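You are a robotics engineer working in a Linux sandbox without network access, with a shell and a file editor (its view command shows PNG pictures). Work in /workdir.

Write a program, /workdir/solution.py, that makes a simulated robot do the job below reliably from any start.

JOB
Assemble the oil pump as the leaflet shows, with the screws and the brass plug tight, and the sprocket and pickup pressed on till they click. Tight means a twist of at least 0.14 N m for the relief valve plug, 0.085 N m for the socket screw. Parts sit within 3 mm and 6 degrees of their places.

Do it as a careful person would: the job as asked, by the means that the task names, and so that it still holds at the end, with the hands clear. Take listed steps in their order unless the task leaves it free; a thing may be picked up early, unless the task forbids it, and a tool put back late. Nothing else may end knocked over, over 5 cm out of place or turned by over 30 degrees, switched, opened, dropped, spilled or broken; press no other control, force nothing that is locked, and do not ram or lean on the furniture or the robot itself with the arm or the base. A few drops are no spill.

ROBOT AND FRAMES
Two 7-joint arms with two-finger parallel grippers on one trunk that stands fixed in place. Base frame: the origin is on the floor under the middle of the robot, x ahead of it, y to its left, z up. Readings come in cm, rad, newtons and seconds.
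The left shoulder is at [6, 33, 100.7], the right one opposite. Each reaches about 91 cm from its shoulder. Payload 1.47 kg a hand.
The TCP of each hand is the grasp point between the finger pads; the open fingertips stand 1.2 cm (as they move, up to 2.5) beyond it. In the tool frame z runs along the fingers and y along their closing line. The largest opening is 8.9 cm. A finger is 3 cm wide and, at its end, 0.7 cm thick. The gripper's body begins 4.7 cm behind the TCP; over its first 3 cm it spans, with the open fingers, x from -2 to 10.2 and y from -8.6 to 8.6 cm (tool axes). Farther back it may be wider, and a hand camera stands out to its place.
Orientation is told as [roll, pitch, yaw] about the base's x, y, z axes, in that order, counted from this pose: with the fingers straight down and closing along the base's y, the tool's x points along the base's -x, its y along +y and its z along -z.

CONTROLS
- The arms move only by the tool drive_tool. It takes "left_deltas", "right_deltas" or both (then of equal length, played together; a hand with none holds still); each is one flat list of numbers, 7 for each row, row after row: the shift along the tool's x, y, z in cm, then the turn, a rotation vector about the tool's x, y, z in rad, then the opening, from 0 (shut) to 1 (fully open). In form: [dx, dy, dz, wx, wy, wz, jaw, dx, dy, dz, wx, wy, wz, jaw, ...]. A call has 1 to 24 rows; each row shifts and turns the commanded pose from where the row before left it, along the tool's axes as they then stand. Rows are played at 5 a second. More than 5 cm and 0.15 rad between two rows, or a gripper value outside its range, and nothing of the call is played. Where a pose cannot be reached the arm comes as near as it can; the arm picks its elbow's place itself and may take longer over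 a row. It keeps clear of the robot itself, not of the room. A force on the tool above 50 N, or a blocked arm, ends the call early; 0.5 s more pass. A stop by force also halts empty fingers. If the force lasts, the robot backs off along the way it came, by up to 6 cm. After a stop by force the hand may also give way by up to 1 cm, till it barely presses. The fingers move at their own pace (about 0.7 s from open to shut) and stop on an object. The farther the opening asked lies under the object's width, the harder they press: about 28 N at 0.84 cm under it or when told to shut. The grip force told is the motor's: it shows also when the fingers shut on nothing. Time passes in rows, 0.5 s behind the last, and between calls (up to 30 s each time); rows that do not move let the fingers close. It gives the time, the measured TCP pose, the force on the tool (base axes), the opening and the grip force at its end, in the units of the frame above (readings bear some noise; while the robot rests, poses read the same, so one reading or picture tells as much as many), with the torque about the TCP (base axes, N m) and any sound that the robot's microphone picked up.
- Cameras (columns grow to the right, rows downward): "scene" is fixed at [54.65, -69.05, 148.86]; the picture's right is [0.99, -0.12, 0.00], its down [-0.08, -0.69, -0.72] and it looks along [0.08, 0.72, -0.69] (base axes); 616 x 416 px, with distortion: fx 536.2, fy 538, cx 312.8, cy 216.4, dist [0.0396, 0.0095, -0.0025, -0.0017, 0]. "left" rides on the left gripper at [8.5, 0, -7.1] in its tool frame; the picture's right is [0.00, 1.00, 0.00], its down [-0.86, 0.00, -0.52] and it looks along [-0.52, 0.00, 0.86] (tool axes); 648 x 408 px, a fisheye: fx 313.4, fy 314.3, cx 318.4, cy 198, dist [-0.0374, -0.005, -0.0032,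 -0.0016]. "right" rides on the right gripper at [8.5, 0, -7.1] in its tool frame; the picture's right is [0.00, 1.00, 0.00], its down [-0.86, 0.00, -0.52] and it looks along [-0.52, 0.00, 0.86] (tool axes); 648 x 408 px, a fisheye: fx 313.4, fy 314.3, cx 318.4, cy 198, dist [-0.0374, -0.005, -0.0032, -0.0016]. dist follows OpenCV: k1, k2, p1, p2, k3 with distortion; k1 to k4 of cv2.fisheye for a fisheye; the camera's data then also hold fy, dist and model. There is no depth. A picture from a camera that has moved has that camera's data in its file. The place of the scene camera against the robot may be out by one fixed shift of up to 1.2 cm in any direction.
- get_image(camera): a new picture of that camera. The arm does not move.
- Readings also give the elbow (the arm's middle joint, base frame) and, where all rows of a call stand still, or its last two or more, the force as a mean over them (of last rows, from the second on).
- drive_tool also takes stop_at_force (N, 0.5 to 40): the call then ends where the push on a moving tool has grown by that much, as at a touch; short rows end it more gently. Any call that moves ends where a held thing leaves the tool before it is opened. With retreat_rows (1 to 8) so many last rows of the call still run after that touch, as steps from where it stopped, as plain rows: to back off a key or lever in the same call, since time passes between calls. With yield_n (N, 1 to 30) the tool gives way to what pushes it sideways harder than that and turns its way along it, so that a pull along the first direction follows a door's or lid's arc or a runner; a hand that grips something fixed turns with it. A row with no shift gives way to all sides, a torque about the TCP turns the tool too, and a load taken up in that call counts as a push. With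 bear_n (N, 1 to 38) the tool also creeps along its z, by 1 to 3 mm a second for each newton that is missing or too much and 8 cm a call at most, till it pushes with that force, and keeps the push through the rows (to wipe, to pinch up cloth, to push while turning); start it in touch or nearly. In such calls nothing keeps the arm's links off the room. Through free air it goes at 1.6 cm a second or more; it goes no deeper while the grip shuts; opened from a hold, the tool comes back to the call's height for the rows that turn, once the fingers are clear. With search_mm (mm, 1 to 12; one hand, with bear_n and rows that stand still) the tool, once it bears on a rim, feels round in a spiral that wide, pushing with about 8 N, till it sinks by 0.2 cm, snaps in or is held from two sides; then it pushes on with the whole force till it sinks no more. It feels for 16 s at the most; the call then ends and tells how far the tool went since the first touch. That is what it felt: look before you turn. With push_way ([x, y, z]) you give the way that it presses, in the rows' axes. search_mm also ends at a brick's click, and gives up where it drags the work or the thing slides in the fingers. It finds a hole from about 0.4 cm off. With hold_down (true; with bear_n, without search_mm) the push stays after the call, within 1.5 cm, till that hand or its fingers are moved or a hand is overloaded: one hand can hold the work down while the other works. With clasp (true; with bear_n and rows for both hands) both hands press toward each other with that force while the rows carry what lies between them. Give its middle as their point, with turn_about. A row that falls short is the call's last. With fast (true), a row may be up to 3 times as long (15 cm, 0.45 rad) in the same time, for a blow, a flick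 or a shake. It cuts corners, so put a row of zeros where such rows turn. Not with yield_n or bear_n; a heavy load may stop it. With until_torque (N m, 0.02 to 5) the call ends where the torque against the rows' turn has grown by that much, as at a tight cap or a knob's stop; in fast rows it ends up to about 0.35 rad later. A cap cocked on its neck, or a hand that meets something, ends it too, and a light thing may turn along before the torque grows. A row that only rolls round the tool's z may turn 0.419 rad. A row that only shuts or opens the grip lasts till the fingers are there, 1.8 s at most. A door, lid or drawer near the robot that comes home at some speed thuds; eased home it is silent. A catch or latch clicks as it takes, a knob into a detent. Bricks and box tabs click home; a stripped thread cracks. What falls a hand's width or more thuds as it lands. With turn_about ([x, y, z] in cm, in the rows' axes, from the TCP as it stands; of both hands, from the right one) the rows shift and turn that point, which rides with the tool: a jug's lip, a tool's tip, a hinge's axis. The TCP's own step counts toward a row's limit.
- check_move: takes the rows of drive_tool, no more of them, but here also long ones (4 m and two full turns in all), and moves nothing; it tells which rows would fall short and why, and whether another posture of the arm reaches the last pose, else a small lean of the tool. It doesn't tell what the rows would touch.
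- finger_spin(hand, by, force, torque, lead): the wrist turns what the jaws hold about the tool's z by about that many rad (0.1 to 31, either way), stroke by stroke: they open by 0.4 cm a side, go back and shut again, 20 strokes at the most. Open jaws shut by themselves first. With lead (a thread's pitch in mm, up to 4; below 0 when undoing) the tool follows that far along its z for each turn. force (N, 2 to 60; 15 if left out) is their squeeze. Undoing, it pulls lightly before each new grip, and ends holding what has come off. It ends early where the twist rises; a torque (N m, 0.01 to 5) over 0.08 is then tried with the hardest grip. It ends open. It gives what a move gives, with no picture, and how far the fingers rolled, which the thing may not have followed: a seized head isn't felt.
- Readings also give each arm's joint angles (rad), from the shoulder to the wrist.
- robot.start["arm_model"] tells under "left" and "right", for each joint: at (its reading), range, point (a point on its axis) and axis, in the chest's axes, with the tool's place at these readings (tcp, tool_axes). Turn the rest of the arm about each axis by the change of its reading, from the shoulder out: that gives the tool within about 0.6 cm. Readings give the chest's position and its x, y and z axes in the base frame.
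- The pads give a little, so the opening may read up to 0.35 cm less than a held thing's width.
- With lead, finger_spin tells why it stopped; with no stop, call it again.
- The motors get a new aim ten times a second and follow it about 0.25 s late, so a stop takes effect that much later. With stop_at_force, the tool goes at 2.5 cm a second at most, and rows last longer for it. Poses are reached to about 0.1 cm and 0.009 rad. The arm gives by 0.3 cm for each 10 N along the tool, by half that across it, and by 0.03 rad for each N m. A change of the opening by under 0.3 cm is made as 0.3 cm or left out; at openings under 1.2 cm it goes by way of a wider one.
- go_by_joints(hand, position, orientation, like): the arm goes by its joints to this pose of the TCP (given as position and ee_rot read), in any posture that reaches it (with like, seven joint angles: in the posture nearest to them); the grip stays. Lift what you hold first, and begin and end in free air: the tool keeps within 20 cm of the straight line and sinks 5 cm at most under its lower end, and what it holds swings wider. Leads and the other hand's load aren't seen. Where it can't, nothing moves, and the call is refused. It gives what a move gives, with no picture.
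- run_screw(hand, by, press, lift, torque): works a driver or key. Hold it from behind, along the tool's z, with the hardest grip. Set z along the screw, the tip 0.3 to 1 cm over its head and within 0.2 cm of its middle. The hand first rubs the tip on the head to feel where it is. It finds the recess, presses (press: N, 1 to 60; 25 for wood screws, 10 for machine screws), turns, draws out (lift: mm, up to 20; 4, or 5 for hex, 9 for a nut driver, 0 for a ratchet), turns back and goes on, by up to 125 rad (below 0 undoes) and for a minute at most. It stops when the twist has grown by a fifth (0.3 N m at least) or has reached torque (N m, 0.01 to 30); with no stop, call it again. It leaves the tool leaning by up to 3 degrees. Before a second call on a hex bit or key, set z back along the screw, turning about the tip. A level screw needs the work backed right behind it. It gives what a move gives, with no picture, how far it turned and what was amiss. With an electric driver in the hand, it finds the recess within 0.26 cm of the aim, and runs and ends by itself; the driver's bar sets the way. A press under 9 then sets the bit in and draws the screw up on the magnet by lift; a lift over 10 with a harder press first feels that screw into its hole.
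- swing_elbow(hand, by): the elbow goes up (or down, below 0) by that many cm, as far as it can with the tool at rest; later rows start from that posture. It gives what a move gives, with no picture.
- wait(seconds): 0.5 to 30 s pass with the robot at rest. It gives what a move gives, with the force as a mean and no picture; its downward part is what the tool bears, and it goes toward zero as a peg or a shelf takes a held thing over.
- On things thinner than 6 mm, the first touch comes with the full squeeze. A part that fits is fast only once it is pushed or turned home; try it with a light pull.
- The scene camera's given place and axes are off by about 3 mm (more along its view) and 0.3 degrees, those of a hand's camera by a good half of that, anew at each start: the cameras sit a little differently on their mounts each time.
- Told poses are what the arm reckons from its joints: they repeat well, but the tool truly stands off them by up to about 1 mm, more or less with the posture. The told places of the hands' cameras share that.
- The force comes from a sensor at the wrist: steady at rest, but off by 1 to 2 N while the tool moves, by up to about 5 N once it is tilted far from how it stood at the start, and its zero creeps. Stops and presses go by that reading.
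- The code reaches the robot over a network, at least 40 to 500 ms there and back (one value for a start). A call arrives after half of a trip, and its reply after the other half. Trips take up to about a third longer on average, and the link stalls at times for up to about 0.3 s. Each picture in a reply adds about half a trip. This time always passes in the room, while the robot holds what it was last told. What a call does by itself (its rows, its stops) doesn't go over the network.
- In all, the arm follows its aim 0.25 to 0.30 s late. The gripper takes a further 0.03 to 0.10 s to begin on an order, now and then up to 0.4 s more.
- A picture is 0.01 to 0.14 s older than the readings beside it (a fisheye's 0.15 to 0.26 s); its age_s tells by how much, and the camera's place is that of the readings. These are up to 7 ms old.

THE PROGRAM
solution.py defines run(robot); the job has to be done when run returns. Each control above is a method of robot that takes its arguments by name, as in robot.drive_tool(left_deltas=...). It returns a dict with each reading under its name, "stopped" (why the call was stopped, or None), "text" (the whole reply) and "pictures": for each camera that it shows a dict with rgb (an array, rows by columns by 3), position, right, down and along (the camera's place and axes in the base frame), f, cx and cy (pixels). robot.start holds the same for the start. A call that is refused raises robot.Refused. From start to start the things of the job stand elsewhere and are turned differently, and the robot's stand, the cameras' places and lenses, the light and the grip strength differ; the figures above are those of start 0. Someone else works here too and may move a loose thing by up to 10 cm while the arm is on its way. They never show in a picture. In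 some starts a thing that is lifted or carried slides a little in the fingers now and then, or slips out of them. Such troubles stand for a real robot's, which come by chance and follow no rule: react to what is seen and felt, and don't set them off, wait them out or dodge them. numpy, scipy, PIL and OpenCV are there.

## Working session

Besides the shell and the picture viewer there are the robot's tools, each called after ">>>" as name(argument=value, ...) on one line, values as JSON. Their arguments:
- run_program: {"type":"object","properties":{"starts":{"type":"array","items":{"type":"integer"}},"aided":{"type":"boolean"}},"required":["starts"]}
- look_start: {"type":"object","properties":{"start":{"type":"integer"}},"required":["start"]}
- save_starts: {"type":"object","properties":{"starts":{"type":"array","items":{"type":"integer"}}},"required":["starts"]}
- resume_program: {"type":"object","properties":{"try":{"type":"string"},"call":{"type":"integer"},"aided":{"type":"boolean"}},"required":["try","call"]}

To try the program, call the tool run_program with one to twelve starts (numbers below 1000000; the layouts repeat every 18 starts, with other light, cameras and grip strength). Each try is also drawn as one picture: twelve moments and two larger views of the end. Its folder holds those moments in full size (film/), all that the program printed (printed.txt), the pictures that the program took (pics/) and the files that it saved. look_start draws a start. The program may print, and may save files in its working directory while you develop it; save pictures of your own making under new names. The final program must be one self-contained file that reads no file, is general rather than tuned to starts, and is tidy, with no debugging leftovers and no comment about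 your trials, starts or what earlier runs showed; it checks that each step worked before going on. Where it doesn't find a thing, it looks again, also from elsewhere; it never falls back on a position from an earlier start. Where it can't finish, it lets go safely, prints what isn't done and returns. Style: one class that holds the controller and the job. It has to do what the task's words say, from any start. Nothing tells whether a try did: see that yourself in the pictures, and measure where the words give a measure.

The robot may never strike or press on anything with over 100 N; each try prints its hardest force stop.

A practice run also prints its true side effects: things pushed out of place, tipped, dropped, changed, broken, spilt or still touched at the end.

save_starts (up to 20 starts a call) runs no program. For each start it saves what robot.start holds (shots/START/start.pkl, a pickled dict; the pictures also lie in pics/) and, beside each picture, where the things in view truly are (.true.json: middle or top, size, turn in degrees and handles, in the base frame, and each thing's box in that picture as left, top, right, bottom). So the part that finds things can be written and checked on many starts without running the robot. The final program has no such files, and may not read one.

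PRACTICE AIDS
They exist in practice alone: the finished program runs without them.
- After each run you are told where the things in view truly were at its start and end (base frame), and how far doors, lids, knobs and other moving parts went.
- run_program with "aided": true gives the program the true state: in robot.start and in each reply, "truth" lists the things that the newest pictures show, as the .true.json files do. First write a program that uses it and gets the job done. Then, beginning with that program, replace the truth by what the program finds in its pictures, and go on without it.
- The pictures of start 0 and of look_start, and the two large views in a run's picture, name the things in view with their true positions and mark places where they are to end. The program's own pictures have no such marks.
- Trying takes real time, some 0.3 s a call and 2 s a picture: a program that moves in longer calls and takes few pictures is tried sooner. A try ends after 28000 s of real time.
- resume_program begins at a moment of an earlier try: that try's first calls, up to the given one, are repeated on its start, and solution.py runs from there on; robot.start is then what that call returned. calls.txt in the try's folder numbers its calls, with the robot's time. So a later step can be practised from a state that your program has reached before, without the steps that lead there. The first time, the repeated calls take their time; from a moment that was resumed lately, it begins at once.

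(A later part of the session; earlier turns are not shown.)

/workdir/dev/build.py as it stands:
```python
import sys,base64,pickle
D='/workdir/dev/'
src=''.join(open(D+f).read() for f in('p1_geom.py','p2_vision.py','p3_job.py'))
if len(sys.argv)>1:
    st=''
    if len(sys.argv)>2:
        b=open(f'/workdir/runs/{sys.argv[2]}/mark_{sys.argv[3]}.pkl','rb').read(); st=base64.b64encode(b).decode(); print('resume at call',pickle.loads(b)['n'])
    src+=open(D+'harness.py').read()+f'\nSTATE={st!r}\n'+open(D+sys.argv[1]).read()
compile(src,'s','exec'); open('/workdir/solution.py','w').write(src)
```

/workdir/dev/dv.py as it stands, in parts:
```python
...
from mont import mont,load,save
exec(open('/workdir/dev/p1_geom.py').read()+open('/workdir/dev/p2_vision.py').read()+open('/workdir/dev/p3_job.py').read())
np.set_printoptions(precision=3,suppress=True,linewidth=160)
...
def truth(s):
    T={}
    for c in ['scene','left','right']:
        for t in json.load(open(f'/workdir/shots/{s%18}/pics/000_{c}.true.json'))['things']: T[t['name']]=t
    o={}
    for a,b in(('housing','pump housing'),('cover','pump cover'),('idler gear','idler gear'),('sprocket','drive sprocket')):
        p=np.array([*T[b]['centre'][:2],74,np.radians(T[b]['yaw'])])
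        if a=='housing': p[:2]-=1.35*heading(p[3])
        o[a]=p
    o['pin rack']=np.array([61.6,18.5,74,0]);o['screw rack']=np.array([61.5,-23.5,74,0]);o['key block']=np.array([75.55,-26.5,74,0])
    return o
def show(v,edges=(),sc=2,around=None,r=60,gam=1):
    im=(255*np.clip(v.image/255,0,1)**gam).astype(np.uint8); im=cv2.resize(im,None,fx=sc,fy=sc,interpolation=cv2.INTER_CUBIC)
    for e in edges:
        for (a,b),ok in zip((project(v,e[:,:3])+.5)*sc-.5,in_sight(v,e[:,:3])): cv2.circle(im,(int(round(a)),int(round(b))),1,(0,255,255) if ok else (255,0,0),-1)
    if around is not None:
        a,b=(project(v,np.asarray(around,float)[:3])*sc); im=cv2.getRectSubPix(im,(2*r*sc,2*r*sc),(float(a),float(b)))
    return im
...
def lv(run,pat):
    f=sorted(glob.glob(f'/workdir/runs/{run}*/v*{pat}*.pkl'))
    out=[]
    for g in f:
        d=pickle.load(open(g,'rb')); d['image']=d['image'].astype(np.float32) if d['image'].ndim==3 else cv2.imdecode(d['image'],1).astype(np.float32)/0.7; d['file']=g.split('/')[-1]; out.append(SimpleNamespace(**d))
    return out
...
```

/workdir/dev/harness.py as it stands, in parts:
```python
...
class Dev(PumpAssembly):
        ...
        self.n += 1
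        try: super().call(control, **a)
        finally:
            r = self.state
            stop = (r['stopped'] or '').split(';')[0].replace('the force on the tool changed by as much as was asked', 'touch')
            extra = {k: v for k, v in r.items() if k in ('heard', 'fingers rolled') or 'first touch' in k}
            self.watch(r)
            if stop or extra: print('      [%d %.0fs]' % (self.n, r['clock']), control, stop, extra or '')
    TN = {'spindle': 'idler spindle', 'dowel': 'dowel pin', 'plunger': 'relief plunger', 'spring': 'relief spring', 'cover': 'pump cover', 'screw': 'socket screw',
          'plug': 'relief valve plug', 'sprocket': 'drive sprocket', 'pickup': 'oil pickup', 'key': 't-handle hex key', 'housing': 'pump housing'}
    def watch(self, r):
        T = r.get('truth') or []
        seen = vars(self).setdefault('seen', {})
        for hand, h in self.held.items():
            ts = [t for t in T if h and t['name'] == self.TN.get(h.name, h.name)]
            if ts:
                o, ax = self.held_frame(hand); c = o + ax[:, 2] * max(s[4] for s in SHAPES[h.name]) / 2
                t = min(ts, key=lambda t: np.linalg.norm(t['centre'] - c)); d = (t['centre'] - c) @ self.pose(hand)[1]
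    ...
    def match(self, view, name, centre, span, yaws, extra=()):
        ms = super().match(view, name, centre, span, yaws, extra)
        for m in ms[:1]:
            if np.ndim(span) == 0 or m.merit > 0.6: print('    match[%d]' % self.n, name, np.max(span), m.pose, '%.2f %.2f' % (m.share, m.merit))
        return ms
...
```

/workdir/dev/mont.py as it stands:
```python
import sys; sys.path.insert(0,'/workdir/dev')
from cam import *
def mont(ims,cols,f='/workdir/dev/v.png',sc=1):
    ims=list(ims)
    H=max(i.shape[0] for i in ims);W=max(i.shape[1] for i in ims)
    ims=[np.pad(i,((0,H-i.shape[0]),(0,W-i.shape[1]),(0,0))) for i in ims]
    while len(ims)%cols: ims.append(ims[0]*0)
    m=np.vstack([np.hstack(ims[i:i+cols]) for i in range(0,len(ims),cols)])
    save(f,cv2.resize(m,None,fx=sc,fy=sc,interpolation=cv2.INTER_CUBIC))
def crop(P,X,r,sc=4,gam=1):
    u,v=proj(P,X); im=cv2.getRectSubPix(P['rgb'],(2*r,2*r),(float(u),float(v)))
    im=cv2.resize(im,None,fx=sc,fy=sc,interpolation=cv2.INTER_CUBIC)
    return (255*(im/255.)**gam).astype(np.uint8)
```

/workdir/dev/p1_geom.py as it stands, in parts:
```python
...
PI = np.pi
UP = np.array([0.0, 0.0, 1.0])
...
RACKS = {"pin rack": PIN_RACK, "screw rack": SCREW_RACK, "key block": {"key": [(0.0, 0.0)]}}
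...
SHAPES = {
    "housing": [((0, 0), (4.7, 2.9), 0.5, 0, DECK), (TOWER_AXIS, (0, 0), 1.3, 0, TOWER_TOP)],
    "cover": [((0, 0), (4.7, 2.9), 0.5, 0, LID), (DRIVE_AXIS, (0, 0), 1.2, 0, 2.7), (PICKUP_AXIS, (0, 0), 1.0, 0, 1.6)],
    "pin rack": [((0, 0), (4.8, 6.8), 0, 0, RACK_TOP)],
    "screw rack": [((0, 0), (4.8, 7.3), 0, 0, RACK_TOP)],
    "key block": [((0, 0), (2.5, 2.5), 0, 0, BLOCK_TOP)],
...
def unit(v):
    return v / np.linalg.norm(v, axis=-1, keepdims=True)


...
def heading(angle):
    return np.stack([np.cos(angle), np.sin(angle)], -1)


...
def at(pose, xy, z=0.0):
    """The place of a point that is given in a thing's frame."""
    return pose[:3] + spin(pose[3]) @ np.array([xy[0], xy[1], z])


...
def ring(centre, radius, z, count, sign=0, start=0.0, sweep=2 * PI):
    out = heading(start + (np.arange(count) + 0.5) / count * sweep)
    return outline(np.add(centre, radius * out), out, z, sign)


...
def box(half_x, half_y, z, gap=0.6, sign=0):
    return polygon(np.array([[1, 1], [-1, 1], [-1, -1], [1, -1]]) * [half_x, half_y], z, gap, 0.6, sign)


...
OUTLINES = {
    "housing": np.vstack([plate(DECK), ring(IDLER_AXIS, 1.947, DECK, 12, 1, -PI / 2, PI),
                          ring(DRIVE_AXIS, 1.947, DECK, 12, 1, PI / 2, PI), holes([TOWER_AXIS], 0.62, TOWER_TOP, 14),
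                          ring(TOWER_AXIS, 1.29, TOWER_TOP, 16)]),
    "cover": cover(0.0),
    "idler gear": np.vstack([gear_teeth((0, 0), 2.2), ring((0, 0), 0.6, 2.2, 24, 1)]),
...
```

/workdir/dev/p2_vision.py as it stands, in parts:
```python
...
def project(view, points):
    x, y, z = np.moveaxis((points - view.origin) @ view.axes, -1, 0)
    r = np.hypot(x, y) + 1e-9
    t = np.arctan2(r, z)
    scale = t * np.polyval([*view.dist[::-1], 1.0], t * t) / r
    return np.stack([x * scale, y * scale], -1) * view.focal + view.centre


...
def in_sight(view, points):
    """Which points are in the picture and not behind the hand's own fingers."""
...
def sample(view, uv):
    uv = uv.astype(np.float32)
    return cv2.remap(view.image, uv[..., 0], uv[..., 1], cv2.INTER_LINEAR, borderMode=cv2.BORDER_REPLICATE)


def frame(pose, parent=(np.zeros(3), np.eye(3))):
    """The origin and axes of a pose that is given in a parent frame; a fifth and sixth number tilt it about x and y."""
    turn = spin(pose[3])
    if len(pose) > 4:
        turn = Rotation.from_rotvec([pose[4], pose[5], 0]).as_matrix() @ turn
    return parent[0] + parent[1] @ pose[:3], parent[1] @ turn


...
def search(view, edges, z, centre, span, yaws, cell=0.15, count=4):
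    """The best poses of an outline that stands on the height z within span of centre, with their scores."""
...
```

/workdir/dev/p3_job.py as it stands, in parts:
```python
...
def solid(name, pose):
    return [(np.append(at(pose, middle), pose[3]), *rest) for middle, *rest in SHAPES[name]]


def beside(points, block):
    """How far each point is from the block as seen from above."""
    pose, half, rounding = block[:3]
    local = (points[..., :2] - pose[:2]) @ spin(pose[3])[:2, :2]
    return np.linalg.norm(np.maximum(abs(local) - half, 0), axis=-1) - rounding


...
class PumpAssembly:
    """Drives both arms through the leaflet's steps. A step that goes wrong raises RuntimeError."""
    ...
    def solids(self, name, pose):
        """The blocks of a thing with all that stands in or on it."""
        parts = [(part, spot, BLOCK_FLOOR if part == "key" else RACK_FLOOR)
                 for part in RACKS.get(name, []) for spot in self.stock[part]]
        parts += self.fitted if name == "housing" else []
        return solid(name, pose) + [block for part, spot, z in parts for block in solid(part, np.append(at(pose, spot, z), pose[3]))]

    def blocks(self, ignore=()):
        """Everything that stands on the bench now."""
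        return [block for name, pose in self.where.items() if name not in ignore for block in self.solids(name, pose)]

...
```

View /workdir/dev/v.png

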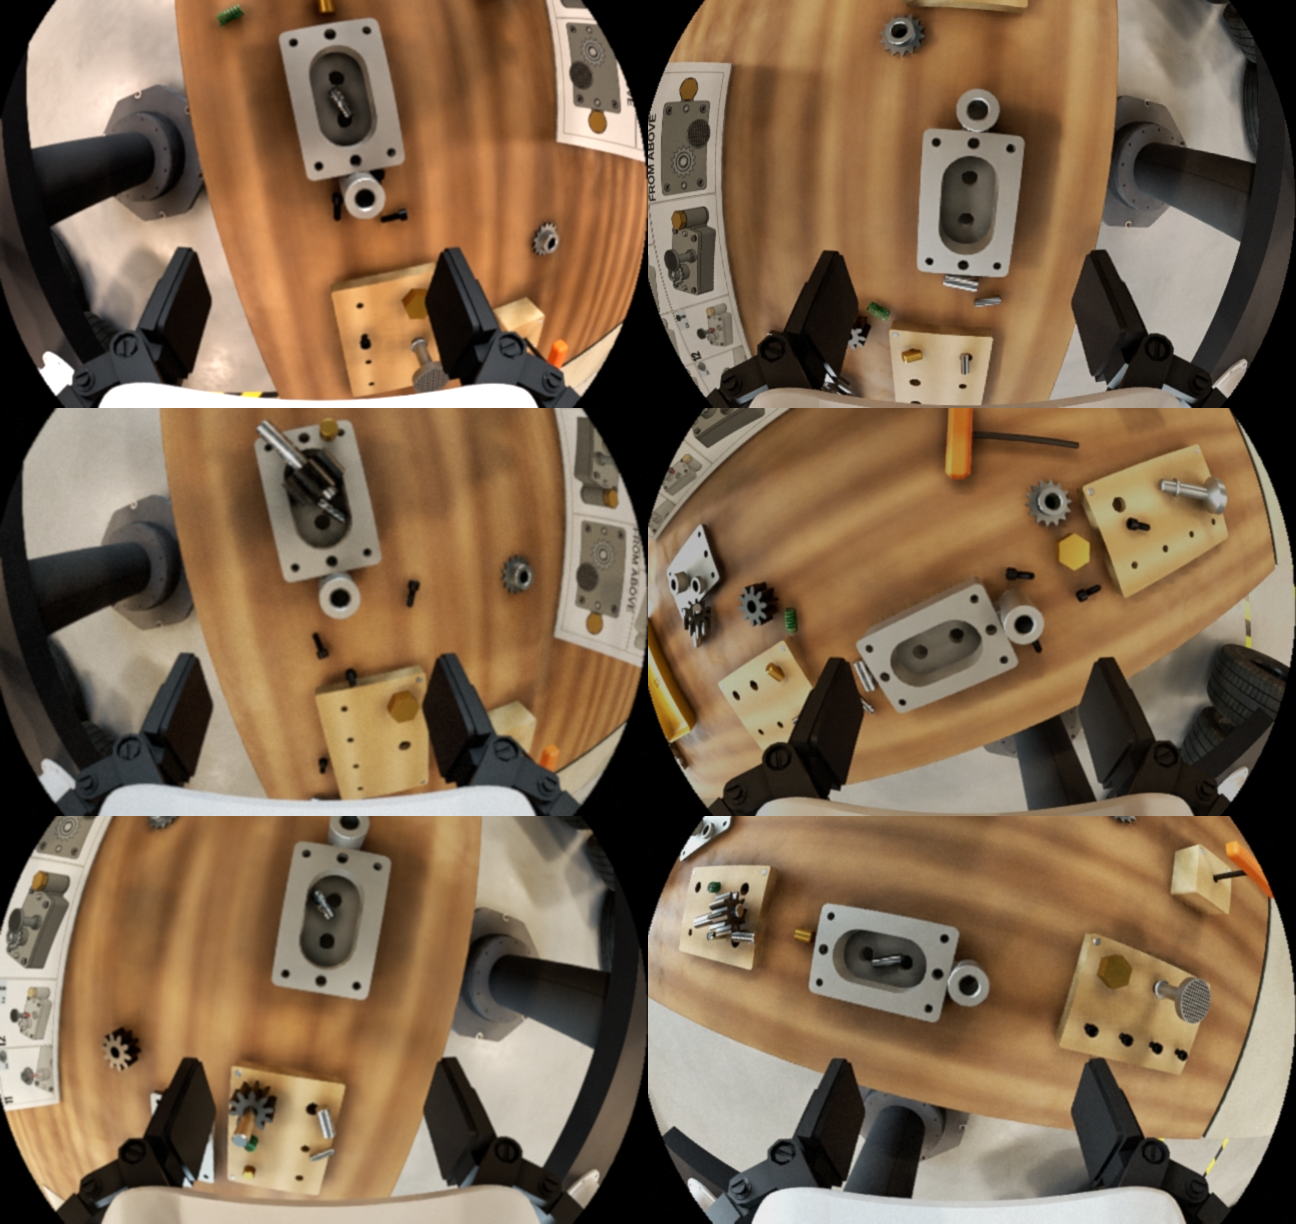

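```bash
cd /workdir/runs; for s in 105 112 107 114; do echo == $s; tail -7 026_start$s/log.txt | cut -c1-200; tail -12 026_start$s/calls.txt | cut -c1-150; done; echo; grep -h "true\[" 026_start1*/log.txt | wc -l
```

```text
== 105
   grip left drive gear 1.22 [ 1.02 -0.21  0.3 ] [-0.    0.    7.51]
      true[150 230s] drive gear [-0.11  0.01  0.17] tilt 1 w 1.22 F 27.6
   inspect True [ 0.02 -0.03 -0.01] [ 0. -0. -0.]
      true[156 237s] drive gear [6.22 4.57 4.75] tilt 30 w 0.0 F 21.6
      [156 237s] drive_tool stopped in row 4 (left hand): the held thing left the tool 
[('run', 1263), ('fit_drive_gear', 1005), ('insert', 940), ('approach', 675), ('travel', 531), ('follow', 506), ('drive', 484), ('call', 1186), ('call', 454)]
FAIL fit the drive gear: the drive gear slipped out of the left hand (call 156)
149 230.3 s wait
150 230.3 s get_image
151 231.6 s drive_tool
152 233.1 s drive_tool
153 233.9 s drive_tool
154 234.9 s wait
155 235.0 s get_image
156 236.8 s drive_tool
157 237.9 s wait
158 238.0 s get_image
159 239.2 s wait
160 239.2 s get_image
== 112
    match[183] pin rack 1.0 [61.52 18.47 74.08  0.01] 1.00 1.33
   grip left drive gear 1.19 [ 0.24  0.46 -0.62] [ 0.03 -0.    7.45]
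      true[191 322s] drive gear [ 0.   -0.06  0.1 ] tilt 1 w 1.19 F 28.1
      true[194 326s] drive gear [-0.69  0.02  3.1 ] tilt 23 w 0.0 F 22.8
      [194 326s] drive_tool stopped in row 1 (left hand): the held thing left the tool 
[('run', 1263), ('fit_drive_gear', 1003), ('shift', 491), ('drive', 484), ('call', 1186), ('call', 454)]
FAIL fit the drive gear: the drive gear slipped out of the left hand (call 194)
187 318.4 s drive_tool
188 319.6 s drive_tool
189 320.9 s wait
190 322.1 s wait
191 322.2 s get_image
192 323.6 s drive_tool
193 325.2 s drive_tool
194 326.4 s drive_tool
195 327.6 s wait
196 327.7 s get_image
197 329.0 s wait
198 329.2 s get_image
== 107
    plan left cover 143.0 [ 26. -19.] False
   grip left cover 2.32 [0.39 0.06 0.52] [-0.25  0.43  4.55]
      true[407 689s] cover [0.07 0.04 0.04] tilt 0 w 2.32 F 27.6
      true[408 691s] cover [1.24 0.04 1.8 ] tilt 0 w 0.0 F 22.8
      [408 691s] drive_tool stopped in row 3 (left hand): the held thing left the tool 
[('run', 1263), ('fit_cover', 1042), ('fetch', 836), ('set_aside', 822), ('travel', 531), ('follow', 506), ('drive', 484), ('call', 1186), ('call', 454)]
FAIL fit the cover: the cover slipped out of the left hand (call 408)
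401 682.3 s drive_tool
402 683.3 s drive_tool
403 685.1 s drive_tool
404 686.4 s drive_tool
405 687.6 s wait
406 688.8 s wait
407 689.0 s get_image
408 691.0 s drive_tool
409 692.2 s wait
410 692.4 s get_image
411 693.7 s wait
412 693.9 s get_image
== 114
    match[479] screw rack 1.0 [ 61.41 -23.57  74.    -0.01] 0.96 1.36
   grip right screw 0.92 [0.02 0.14 0.26] [0.78 0.01 4.17]
      true[487 885s] screw [ 0.08 -0.   -0.  ] tilt 1 w 0.92 F 27.7
      true[490 890s] screw [ 4.13 -5.79  4.13] tilt 0 w 0.0 F 22.2
      [490 890s] drive_tool stopped in row 6 (right hand): the held thing left the tool 
[('run', 1263), ('set_screw', 1068), ('insert', 940), ('approach', 675), ('travel', 531), ('follow', 506), ('drive', 484), ('call', 1186), ('call', 454)]
FAIL set screw 2: the screw slipped out of the right hand (call 490)
483 881.2 s drive_tool
484 882.4 s drive_tool
485 883.6 s wait
486 885.1 s wait
487 885.3 s get_image
488 886.8 s drive_tool
489 888.5 s drive_tool
490 890.3 s drive_tool
491 891.6 s wait
492 891.8 s get_image
493 893.2 s wait
494 893.5 s get_image

137
```

```bash
cd /workdir/dev; cat > /tmp/a.py <<'E'
exec(open('/workdir/dev/dv.py').read())
ims=[]
for s in range(104,116):
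    vs=lv('026_start%d'%s,'000[59]_')
    v=vs[s%2]; ims.append(cv2.resize(show(v,(),1),None,fx=.62,fy=.62,interpolation=cv2.INTER_AREA))
mont(ims,3)
E
python3 /tmp/a.py; cd ../runs; grep -h -A1 "true\[" 026_start1*/log.txt | grep "true\[" | awk '{n=$3$4; if (n==p || $3==q) print prev "\n" $0; p=n; q=$3; prev=$0}' | cut -c7-90 | grep -v "dowel\|screw" | uniq | head -40
```

```text
true[106 214s] idler gear [ 0.01  0.03 -0.  ] tilt 0 w 3.68 F 27.6
true[124 242s] idler gear [-0.11  0.03  0.07] tilt 0 w 3.68 F 28.4
true[95 159s] idler gear [-0.09  0.16  0.17] tilt 0 w 3.69 F 27.3
true[117 186s] idler gear [ 0.04 -0.06  0.15] tilt 0 w 3.69 F 27.8
true[125 198s] idler gear [-0.18 -0.06  0.2 ] tilt 0 w 3.69 F 28.0
true[150 230s] drive gear [-0.11  0.01  0.17] tilt 1 w 1.22 F 27.6
true[156 237s] drive gear [6.22 4.57 4.75] tilt 30 w 0.0 F 21.6
true[104 184s] idler gear [0.   0.08 0.02] tilt 0 w 3.68 F 28.0
true[121 210s] idler gear [-0.14  0.01  0.04] tilt 0 w 3.68 F 28.2
true[407 689s] cover [0.07 0.04 0.04] tilt 0 w 2.32 F 27.6
true[408 691s] cover [1.24 0.04 1.8 ] tilt 0 w 0.0 F 22.8
true[153 263s] drive gear [ 0.02 -0.02  0.16] tilt 1 w 1.2 F 28.5
true[169 301s] drive gear [-0.47 -0.03 -0.05] tilt 12 w 1.2 F 28.0
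true[192 366s] drive gear [-0.56  0.01 -0.13] tilt 16 w 1.15 F 27.8
true[78 139s] spindle [-0.04  0.09  0.04] tilt 5 w 1.24 F 27.7
true[90 158s] spindle [-0.06 -0.08 -0.02] tilt 1 w 1.2 F 27.6
true[109 186s] idler gear [ 0.06  0.05 -0.05] tilt 0 w 3.68 F 27.7
true[127 210s] idler gear [ 0.02 -0.05 -0.12] tilt 0 w 3.68 F 28.0
true[415 695s] cover [-0.04 -0.01  0.09] tilt 0 w 2.39 F 28.1
true[433 718s] cover [ 0.02 -0.01 -0.05] tilt 0 w 2.39 F 27.9
true[384 649s] cover [0.1  0.01 0.03] tilt 0 w 2.33 F 27.7
true[401 672s] cover [ 0.03 -0.05  0.01] tilt 0 w 2.39 F 28.0
true[108 180s] idler gear [ 0.04 -0.08 -0.  ] tilt 0 w 3.67 F 27.6
true[125 202s] idler gear [ 0.01 -0.02  0.06] tilt 0 w 3.67 F 28.4
true[136 214s] idler gear [-0.07  0.03  0.04] tilt 5 w 3.67 F 28.0
true[145 260s] idler gear [0.07 0.02 0.04] tilt 0 w 3.7 F 28.3
true[156 275s] idler gear [-0.06 -0.02  0.01] tilt 6 w 3.7 F 27.6
true[157 277s] idler gear [-0.07 -0.02 -0.03] tilt 12 w 3.7 F 27.1
true[191 322s] drive gear [ 0.   -0.06  0.1 ] tilt 1 w 1.19 F 28.1
true[194 326s] drive gear [-0.69  0.02  3.1 ] tilt 23 w 0.0 F 22.8
true[132 214s] idler gear [-0.07 -0.03 -0.02] tilt 0 w 3.68 F 28.3
true[136 223s] idler gear [ 0.02 -0.04  0.21] tilt 0 w 3.68 F 27.7
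true[414 691s] cover [ 0.02 -0.06 -0.06] tilt 0 w 2.39 F 27.6
true[418 696s] cover [ 0.   -0.06  0.14] tilt 5 w 2.39 F 27.9
true[423 700s] cover [0.07 0.   0.05] tilt 0 w 2.39 F 27.8
true[401 758s] cover [-0.04  0.01 -0.05] tilt 0 w 2.32 F 27.9
true[418 782s] cover [-0.01 -0.05 -0.06] tilt 0 w 2.4 F 27.5
true[427 794s] cover [-0.    0.01  0.11] tilt 4 w 2.4 F 28.6
true[429 801s] cover [0.04 0.06 0.  ] tilt 0 w 2.4 F 27.8Traceback (most recent call last):
  File "/tmp/a.py", line 5, in <module>
    v=vs[s%2]; ims.append(cv2.resize(show(v,(),1),None,fx=.62,fy=.62,interpolation=cv2.INTER_AREA))
      ~~^^^^^
IndexError: list index out of range
```

View /workdir/dev/v.png

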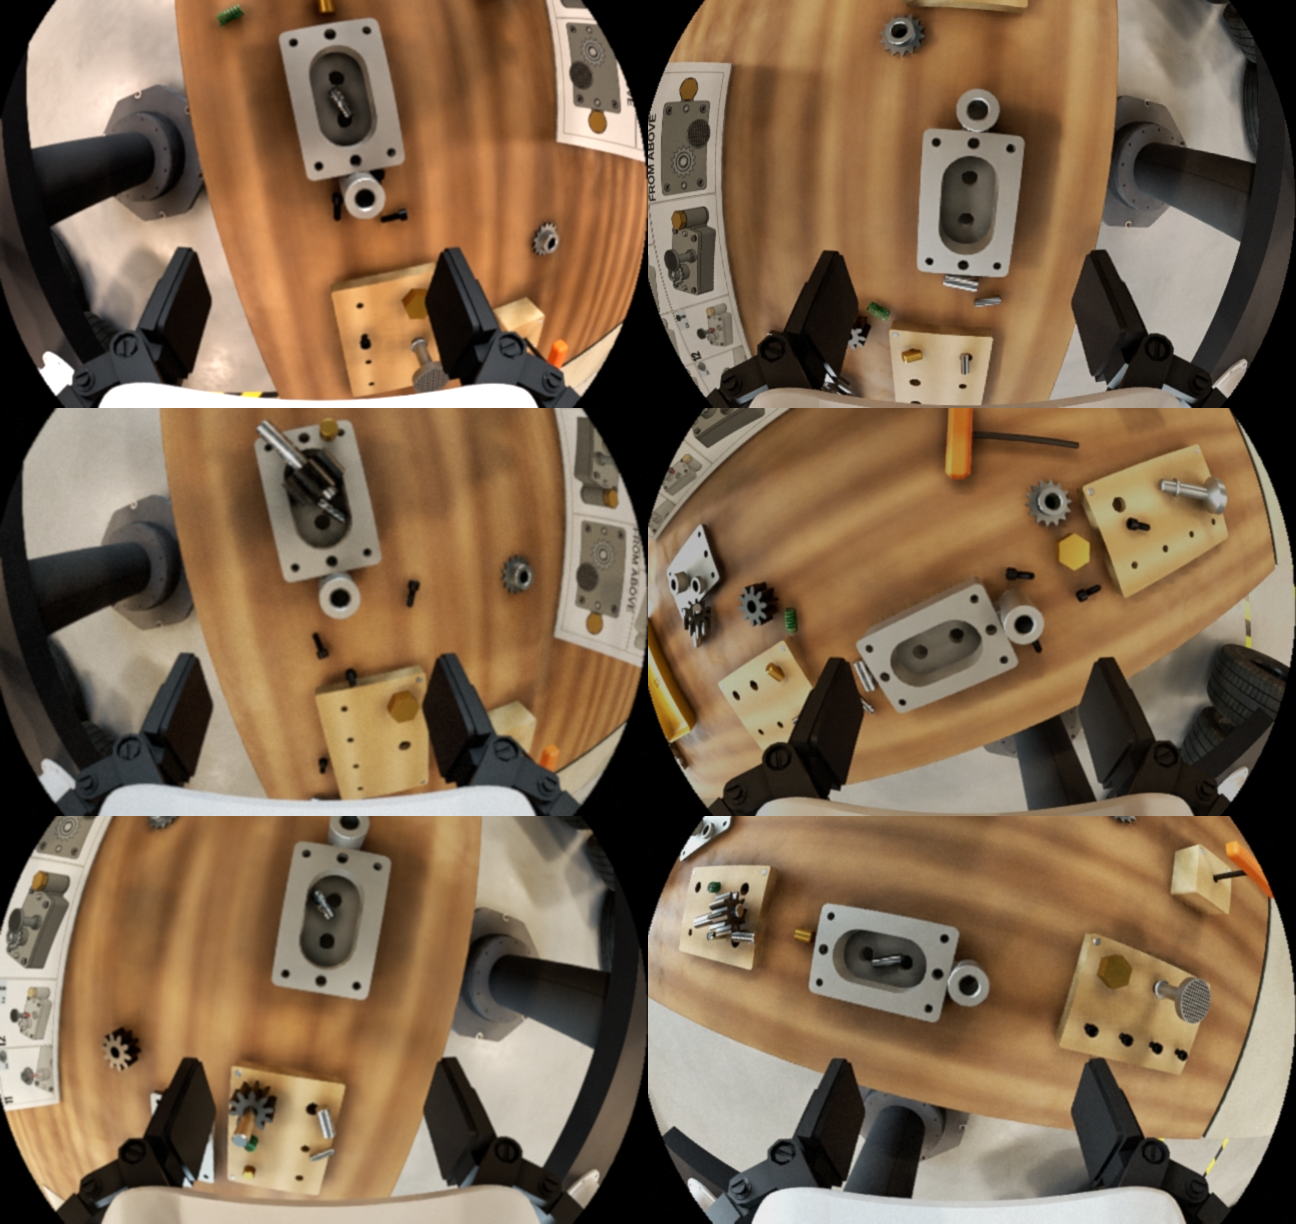

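```bash
cd /workdir/dev; cat > /tmp/fg.py <<'E'
exec(open('/workdir/dev/dv.py').read())
def feats(v):
    im=np.log(v.image+4); return np.stack([im[...,0]-im[...,1],im[...,2]-im[...,1],im[...,1]],-1)
def woodmap(v):
    F=feats(v); g=np.stack(np.meshgrid(np.arange(49,78,.3),np.arange(-30,30,.3),[74.]),-1).reshape(-1,3); g=g[in_sight(v,g)]
    uv=np.rint(project(v,g)).astype(int); S=F[uv[:,1],uv[:,0]]; keep=(abs(S-np.median(S,0))<[.15,.2,.6]).all(1)
    for _ in range(4):
        m=S[keep].mean(0); P=np.linalg.inv(np.cov(S[keep].T)+np.diag([.015,.02,.05])**2)
        keep=np.einsum('ni,ij,nj->n',S-m,P,S-m)<12
    return np.sqrt(np.einsum('...i,ij,...j->...',F-m,P,F-m)),m,np.sqrt(np.diag(np.linalg.inv(P)))
if __name__=='__main__':
  ims=[]
  for s in range(104,116):
    vs=lv('026_start%d'%s,'00[012]?_'); v=vs[s%2]; d,m,sd=woodmap(v); print(s,m,sd)
    a=show(v,(),1); b=cv2.applyColorMap(np.clip(d*25,0,255).astype(np.uint8),cv2.COLORMAP_JET)[...,::-1]
    if s%2==0 or s in(107,113): ims+=[cv2.resize(x[:330,60:590],None,fx=.7,fy=.7,interpolation=cv2.INTER_AREA) for x in (a,b)]
  mont(ims,4)
E
python3 /tmp/fg.py
```

```text
104 [ 0.348 -0.496  4.793] [0.074 0.058 0.248]
105 [ 0.188 -0.284  4.891] [0.121 0.174 0.293]
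106 [ 0.335 -0.413  4.782] [0.072 0.052 0.248]
107 [ 0.285 -0.375  4.779] [0.085 0.105 0.27 ]
108 [ 0.312 -0.451  4.821] [0.086 0.067 0.271]
109 [ 0.209 -0.252  4.913] [0.113 0.153 0.269]
110 [ 0.255 -0.397  4.778] [0.065 0.05  0.218]
111 [ 0.216 -0.288  4.895] [0.117 0.155 0.318]
112 [ 0.356 -0.45   4.767] [0.075 0.055 0.231]
113 [ 0.143 -0.264  4.94 ] [0.112 0.15  0.321]
114 [ 0.266 -0.35   4.8  ] [0.076 0.056 0.215]
115 [ 0.258 -0.41   4.806] [0.074 0.078 0.25 ]
```

View /workdir/dev/v.png

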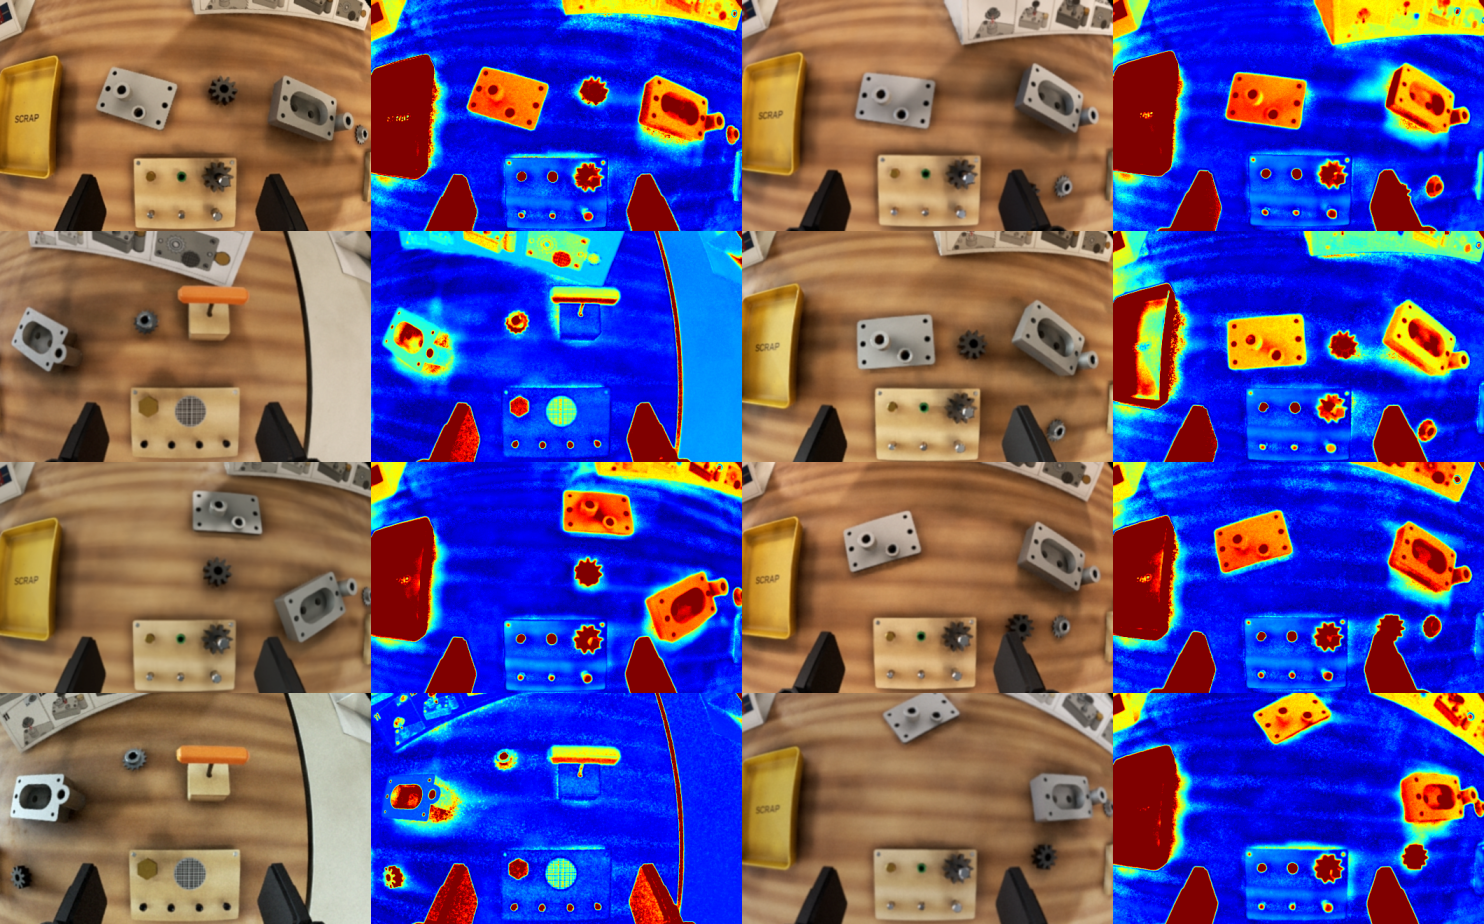

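```bash
cd /workdir/dev
cat > p2b_fallen.py <<'E'


# A part that has fallen is found by its silhouette against the wood. It is taken as a set of rods,
# and its attitude is any turn of its frame, not only a yaw.

def rods(name):
    """The start, end and radius of each rod of a part, in its frame."""
    return [(np.array([0, -half[1] - radius, top - radius]), np.array([0, half[1] + radius, top - radius]), radius) if any(half)
            else (bottom * UP, top * UP, radius) for _, half, radius, bottom, top in SHAPES[name]]


def level_grid(centre, span, cell, z):
    steps = np.arange(-span, span + cell / 2, cell)
    return np.stack(np.meshgrid(centre[0] + steps, centre[1] + steps, [z], indexing="ij"), -1)[:, :, 0]


def strangers(view, wood, blocks):
    """The view as a picture of 1 where something unknown shows, -1 on wood and 0 on the known blocks.
    The wood's colours are taken from the given points."""
    light = np.log(view.image + 4)
    colour = light - light[..., 1:2] * np.float32([1, 0, 1])
    columns, rows = project(view, wood[in_sight(view, wood)]).astype(int).T
    plain = colour[rows, columns]
    plain = plain[(abs(plain - np.median(plain, 0)) < [0.18, 0.6, 0.2]).all(1)]
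    offset, spread = colour - plain.mean(0), np.cov(plain.T) + np.diag([0.02, 0.1, 0.025]) ** 2
    image = np.clip(np.sqrt((offset @ np.linalg.inv(spread) * offset).sum(-1)) - 4.3, -1, 1).astype(np.float32)
    for pose, half, rounding, bottom, top in blocks:
        way = heading(np.arange(16) * PI / 8 + 0.1)
        corners = [at(pose, xy, z) for xy in np.sign(way) * half + way * (rounding + 0.15) for z in (bottom, top + 0.1)]
        hull = cv2.convexHull(np.rint(project(view, np.array(corners))).astype(np.int32))
        image[(cv2.fillConvexPoly(np.zeros(image.shape, np.uint8), hull, 1) > 0) & (image > 0)] = 0
    return SimpleNamespace(**{**vars(view), "image": image})


def evidence(mask, points):
    """What a picture of strangers shows on a grid of points; things larger than any part do not count."""
    values = sample(mask, project(mask, points)) * in_sight(mask, points)
    size = int(5.0 / np.linalg.norm(points[0, 1] - points[0, 0])) | 1
    large = cv2.morphologyEx((values > -0.5).astype(np.uint8), cv2.MORPH_OPEN, np.ones((size, size), np.uint8))
    return np.where(cv2.dilate(large, np.ones((5, 5), np.uint8)) > 0, np.minimum(values, 0), values)


def covered(eye, points, bars, margin=0.0):
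    """For each trial, which of the points its bars hide from the eye. A bar is (starts, ends, radius), one row a trial."""
    ahead = unit(points.mean(0) - eye)
    axes = np.stack([unit(np.cross(ahead, [1, 0, 0])), unit(np.cross(ahead, np.cross(ahead, [1, 0, 0])))], 1)

    def flat(places):
        return ((places - eye) @ axes / ((places - eye) @ ahead)[:, None]).astype(np.float32)

    spots, hidden = flat(points).T, False
    for starts, ends, radius in bars:
        ray, a, b = (starts + ends) / 2 - eye, flat(starts), flat(ends)
        way, depth = unit(b - a + 1e-9), (ray @ ahead)[:, None].astype(np.float32)
        end_on = abs((unit(ends - starts + 1e-9) * unit(ray)).sum(1))[:, None].astype(np.float32)
        along, across = (abs(w @ spots - (w * (a + b) / 2).sum(1)[:, None]) for w in (way, way[:, ::-1] * np.float32([1, -1])))
        beyond = np.maximum(along - np.linalg.norm(b - a, axis=1)[:, None] / 2 - margin / depth, 0) / (end_on + 0.02)
        hidden = hidden | (beyond ** 2 + across ** 2 < ((radius + margin) / depth) ** 2)
    return hidden


def silhouette_fit(masks, name, seed, ground):
    """The pose near seed at which a part covers the most of what is strange and the least wood.
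    ground(points) gives the height of the wood there. Gives the part's origin, its axes, and how well it fits."""
    length, random = max(shape[4] for shape in SHAPES[name]), np.random.default_rng(0)
    patches = []
    for mask in masks:
        points = level_grid(seed, 0.8 * length + 1.5, (length + 2.5) / 45, seed[2])
        patches.append((mask.origin, points.reshape(-1, 3), (sample(mask, project(mask, points)) * in_sight(mask, points)).ravel()))

    def bars(middles, turns):
        for start, end, radius in rods(name):
            ends = [middles + turns.apply(point - length / 2 * UP) for point in (start, end)]
            sunk = [np.clip((ground(a) - a[:, 2]) / np.maximum((b - a)[:, 2], 1e-6), 0, 1)[:, None] for a, b in (ends, ends[::-1])]
            yield ends[0] + sunk[0] * (ends[1] - ends[0]), ends[1] + sunk[1] * (ends[0] - ends[1]), radius

    middles, turns = seed + random.normal(0, 0.2 * length, (1500, 3)) * [1, 1, 0.5], Rotation.random(1500, 0)
    for spread in 0.78 ** np.arange(16):
        trial = list(bars(middles, turns))
        score = sum(covered(eye, points, trial).astype(np.float32) @ values for eye, points, values in patches)
        best = np.argsort(-score)[:int(8 + 50 * spread)]
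        parents = np.resize(best, 300)
        noise = random.normal(0, spread, (300, 6)) * (np.arange(300) >= len(best))[:, None]
        middles, turns = middles[parents] + 0.12 * length * noise[:, :3], Rotation.from_rotvec(0.4 * noise[:, 3:]) * turns[parents]
    trial, met, total = list(bars(middles[:1], turns[:1])), 0, 1e-6
    for eye, points, values in patches:
        inside, around = (covered(eye, points, trial, margin)[0] for margin in (0, 0.6))
        met += np.maximum(values[inside], 0).sum()
        total += (0.3 + 0.7 * abs(values[inside])).sum() + np.maximum(values[around & ~inside], 0).sum()
    axes = turns[0].as_matrix()
    return SimpleNamespace(origin=middles[0] - length / 2 * axes[:, 2], axes=axes, middle=middles[0], merit=met / total)


def seeds(masks, centre, span, bench, count):
    """The places at which the views agree best that something strange is there."""
    grids = np.array([level_grid(centre, span, 0.2, bench + height) for height in (0.5, 1.2, 2.0, 2.9, 4.0)])
    votes = np.array([cv2.GaussianBlur(sum(evidence(mask, grid) for mask in masks), (0, 0), 1.5) for grid in grids])
    found = []
    while len(found) < count and votes.max() > 0.25 * len(masks):
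        found.append(grids[np.unravel_index(votes.argmax(), votes.shape)])
        votes[np.linalg.norm((grids - found[-1])[..., :2], axis=-1) < 1.8] = -9
    return found
E
sed -i "s#open('/workdir/dev/p2_vision.py').read()+#open('/workdir/dev/p2_vision.py').read()+open('/workdir/dev/p2b_fallen.py').read()+#" dv.py
sed -i "s#'p2_vision.py',#'p2_vision.py','p2b_fallen.py',#" build.py
cat > /tmp/ff.py <<'E'
exec(open('/workdir/dev/dv.py').read())
TN = {'spindle': 'idler spindle', 'dowel': 'dowel pin', 'plunger': 'relief plunger', 'spring': 'relief spring', 'cover': 'pump cover', 'screw': 'socket screw',
          'plug': 'relief valve plug', 'sprocket': 'drive sprocket', 'pickup': 'oil pickup'}
def setup(vs):
    j=PumpAssembly(SimpleNamespace(start={})); v=vs[0]; j.where=v.where; j.stock=v.stock; j.fitted=v.fitted
    known=[]
    for n,p in j.where.items():
        known+=j.solids(n,p)[n in RACKS:]
        if n in RACKS: known+=[(np.append(at(p,s),0),(0,0),SHAPES[part][0][2],SHAPES[n][0][4],SHAPES[n][0][4]) for part,ss in RACKS[n].items() for s in ss]
    wood=np.stack(np.meshgrid(np.arange(49,74,.3),np.arange(-30,28,.3),[74.]),-1).reshape(-1,3)
    def ground(p):
        z=np.full(len(p),74.)
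        for n in RACKS:
            b=solid(n,j.where[n])[0]; z[beside(p,b)<0]=74+b[4]
        return z
    return [strangers(v,wood,known) for v in vs],ground
def draw(v,m,name,f,r=45):
    e=[]
    for a,b,rad in rods(name):
        a,b=f.origin+f.axes@a,f.origin+f.axes@b; w=unit(b-a); s=unit(np.cross(w,[.3,.2,.9])); u=np.cross(w,s)
        for c in (a,b): e+=[c+rad*(s*np.cos(t)+u*np.sin(t)) for t in np.arange(20)*PI/10]
    mm=SimpleNamespace(**{**vars(m),'image':np.repeat((m.image[...,None]+1)*110,3,2)})
    return np.vstack([show(v,[np.array(e)],2,f.middle,r),show(mm,[],2,f.middle,r)])
if __name__=='__main__':
  ims=[]
  for run in sys.argv[1:]:
    allv=lv(run,'fell')
    for k in range(0,len(allv),2):
        vs=allv[k:k+2]; name=vs[0].file.split('fell ')[1][:-4]
        if name=='cover': continue
        t0=time.time(); ms,ground=setup(vs)
        ts=[t for v in vs for t in v.truth if t['name']==TN.get(name,name) or name=='key' and 'handle' in t['name'].lower()]
        ss=seeds(ms,(vs[0].tcp+vs[1].tcp)/2,22,74,8)
        if ts: ss=sorted(ss,key=lambda s:min(np.linalg.norm((s-t['centre'])[:2]) for t in ts))[:2]
        fs=sorted([silhouette_fit(ms,name,s,ground) for s in ss],key=lambda f:-f.merit)
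        if not fs: print(name,'none'); continue
        f=fs[0]; t=min(ts,key=lambda t:np.linalg.norm(f.middle-t['centre'])) if ts else dict(centre=f.middle,tilt=None)
        print(name,(f.middle-t['centre']).round(2),'tilt %.0f'%np.degrees(np.arccos(f.axes[2,2])),t['tilt'],['%.2f'%f.merit for f in fs],'%.1fs'%(time.time()-t0))
        ims.append(draw(vs[0],ms[0],name,f))
  mont(ims,8)
E
python3 /tmp/ff.py 027_start117
```

```text
spindle [-0.31 -0.48  1.36] tilt 76 90 ['0.62', '0.62'] 1.3s
dowel [ 0.02 -0.14  0.37] tilt 123 90 ['0.81', '0.50'] 1.2s
dowel [-0.28  0.1  -0.13] tilt 72 90 ['0.81', '0.71'] 1.2s
plunger [-3.08 -4.22  0.75] tilt 115 59 ['0.54', '0.48'] 1.0s
spring [-0.08 -0.24  0.47] tilt 87 90 ['0.88', '0.82'] 1.1s
plug [-0.28 -0.    0.06] tilt 111 0 ['0.83', '0.73'] 1.5s
screw [-0.16  0.03  0.  ] tilt 68 81 ['0.81', '0.33'] 1.6s
screw [-0.12  0.14  0.06] tilt 65 81 ['0.78', '0.31'] 1.4s
screw [-0.09 -0.19 -0.42] tilt 72 81 ['0.91', '0.84'] 1.6s
screw [-0.05 -0.2  -0.4 ] tilt 72 81 ['0.91', '0.69'] 1.4s
pickup [-0.13 -0.74 -0.84] tilt 66 78 ['0.75', '0.75'] 1.6s
key [0. 0. 0.] tilt 66 None ['0.73', '0.72', '0.69', '0.68', '0.68', '0.65', '0.64', '0.59'] 4.3s
idler gear [-0.18 -0.06 -0.46] tilt 40 0 ['0.89', '0.89'] 1.1s
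sprocket [5.54 7.17 0.79] tilt 23 147 ['0.83', '0.82'] 1.6s
```

View /workdir/dev/v.png

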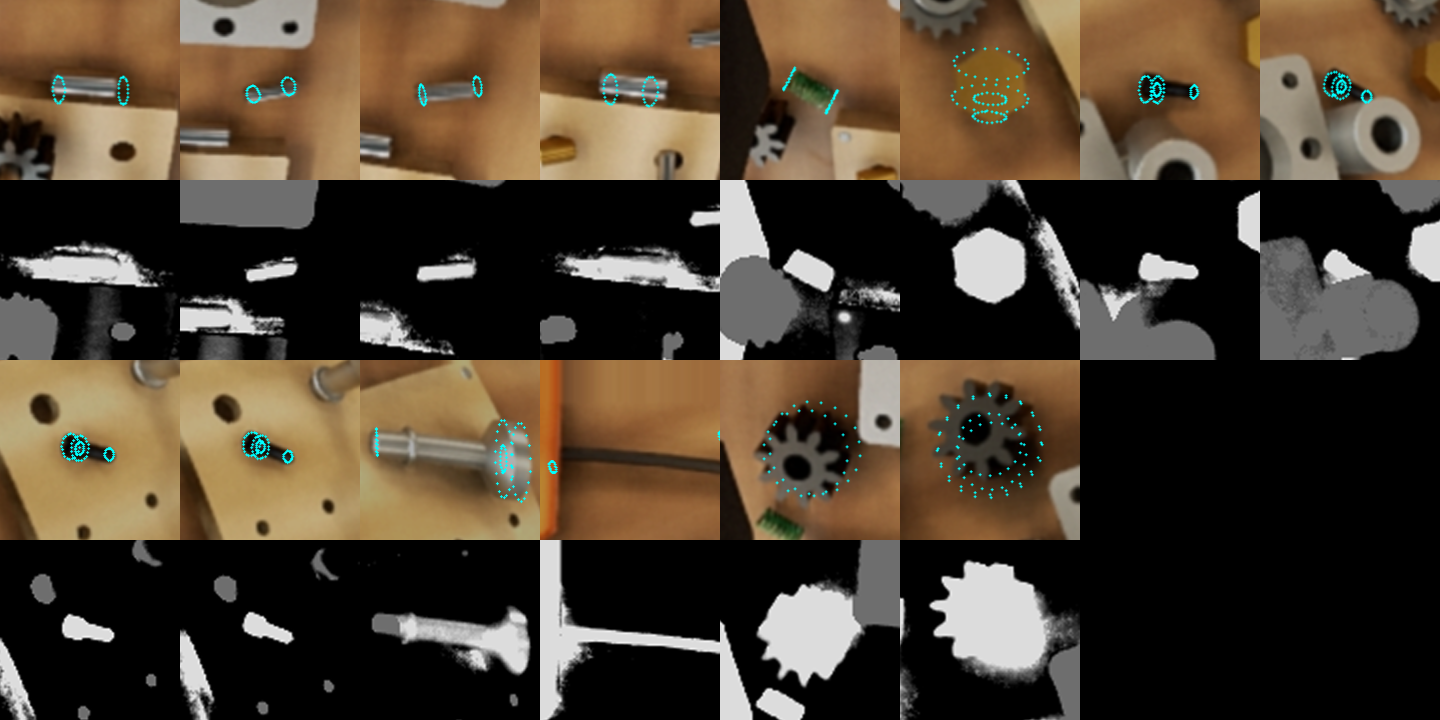

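```bash
cd /workdir/dev; cat > /tmp/rk.py <<'E'
exec(open('/workdir/dev/dv.py').read())
import re
old=dict(OUTLINES)
def new(j,name):
    hx,hy=SHAPES[name][0][1]; top=SHAPES[name][0][4]
    e=[old[name],box(hx,hy,0.0,0.4)]
    return np.vstack(e)
def new2(j,name):
    top=SHAPES[name][0][4]
    hs=[ring(s,HR[p],top,10,1) for p,ss in RACKS[name].items() for s in ss if s not in j.stock[p] and p!='key']
    return np.vstack([new(j,name)]+hs)
HR={'spindle':.63,'dowel':.43,'drive gear':.63,'spring':.63,'plunger':.63,'screw':.3,'plug':.63,'pickup':.63}
T={'pin rack':[61.5,18.5],'screw rack':[61.5,-23.5],'key block':[75.5,-26.5]}
res={}
for run in sorted(glob.glob('/workdir/runs/02[67]_*')):
    fs=sorted(glob.glob(run+'/v*.pkl'))
    for a,b in zip(fs,fs[1:]):
        m=re.search(r'grip (.*)\.pkl',b)
        if not m: continue
        rack=[r for r in RACKS if m.group(1) in RACKS[r]]
        if not rack: continue
        rack=rack[0]; v=lv(run.split('/')[-1],a.split('/v')[-1][:-4])[0]
        j=PumpAssembly(SimpleNamespace(start={})); j.where=dict(v.where); j.fitted=v.fitted; j.bench[v.hand]=v.bench
        j.stock={k:j.stock[k][len(j.stock[k])-len(s):] for k,s in v.stock.items()}
        row=[]
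        for f in (lambda j,n:old[n],new,new2):
            OUTLINES[rack]=f(j,rack); k=j.where[rack]; ms=j.match(v,rack,k,1.0,k[3]+np.linspace(-.12,.12,9))
            row.append(np.r_[ms[0].pose[:3]-np.r_[T[rack],74],ms[0].share] if ms else np.full(4,np.nan))
        res.setdefault((rack,run.split('/')[-1][:3]),[]).append(row)
for k,r in res.items():
    r=np.array(r); print(k,len(r))
    for i in range(3): print('  ',i,'mean',np.nanmean(r[:,i],0).round(2),'sd',np.nanstd(r[:,i],0).round(3),'max',np.nanmax(abs(r[:,i,:3]),0).round(2),'minshare %.2f'%np.nanmin(r[:,i,3]))
E
python3 /tmp/rk.py
```

```text
('pin rack', '026') 52
   0 mean [-0.02  0.04  0.06  0.95] sd [0.032 0.093 0.034 0.07 ] max [0.07 0.36 0.17] minshare 0.75
   1 mean [-0.01 -0.07  0.06  0.94] sd [0.084 0.245 0.034 0.095] max [0.55 0.97 0.17] minshare 0.60
   2 mean [-0.02  0.    0.05  0.95] sd [0.032 0.049 0.034 0.055] max [0.07 0.12 0.17] minshare 0.82
('screw rack', '026') 31
   0 mean [ 0.04 -0.04 -0.03  0.91] sd [0.054 0.096 0.042 0.092] max [0.12 0.47 0.11] minshare 0.69
   1 mean [ 0.03 -0.06 -0.03  0.86] sd [0.054 0.027 0.042 0.075] max [0.12 0.1  0.12] minshare 0.64
   2 mean [ 0.03 -0.05 -0.03  0.86] sd [0.054 0.027 0.042 0.073] max [0.12 0.1  0.12] minshare 0.64
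('key block', '026') 5
   0 mean [0.04 0.24 0.06 0.94] sd [0.021 0.521 0.03  0.095] max [0.08 1.28 0.09] minshare 0.75
   1 mean [0.04 0.06 0.05 0.91] sd [0.021 0.185 0.039 0.137] max [0.08 0.43 0.11] minshare 0.64
   2 mean [0.04 0.06 0.05 0.91] sd [0.021 0.185 0.039 0.137] max [0.08 0.43 0.11] minshare 0.64
('pin rack', '027') 15
   0 mean [-0.03  0.28  0.03  0.88] sd [0.026 0.223 0.012 0.075] max [0.09 0.69 0.04] minshare 0.75
   1 mean [-0.03  0.03  0.03  0.91] sd [0.027 0.037 0.013 0.061] max [0.09 0.08 0.05] minshare 0.80
   2 mean [-0.03  0.03  0.02  0.91] sd [0.027 0.037 0.013 0.063] max [0.09 0.08 0.04] minshare 0.79
('screw rack', '027') 18
   0 mean [-0.   -0.02 -0.05  0.9 ] sd [0.053 0.029 0.053 0.102] max [0.1  0.08 0.11] minshare 0.68
   1 mean [-0.01 -0.02 -0.05  0.76] sd [0.053 0.027 0.052 0.061] max [0.1  0.08 0.11] minshare 0.62
   2 mean [-0.01 -0.02 -0.05  0.75] sd [0.053 0.027 0.052 0.073] max [0.1  0.08 0.11] minshare 0.59
('key block', '027') 3
   0 mean [-0.02  1.3   0.02  0.74] sd [0.047 0.017 0.069 0.   ] max [0.08 1.32 0.11] minshare 0.74
   1 mean [-0.02  0.2   0.03  0.84] sd [0.042 0.241 0.067 0.173] max [0.07 0.54 0.13] minshare 0.60
   2 mean [-0.02  0.2   0.03  0.84] sd [0.042 0.241 0.067 0.173] max [0.07 0.54 0.13] minshare 0.60
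```

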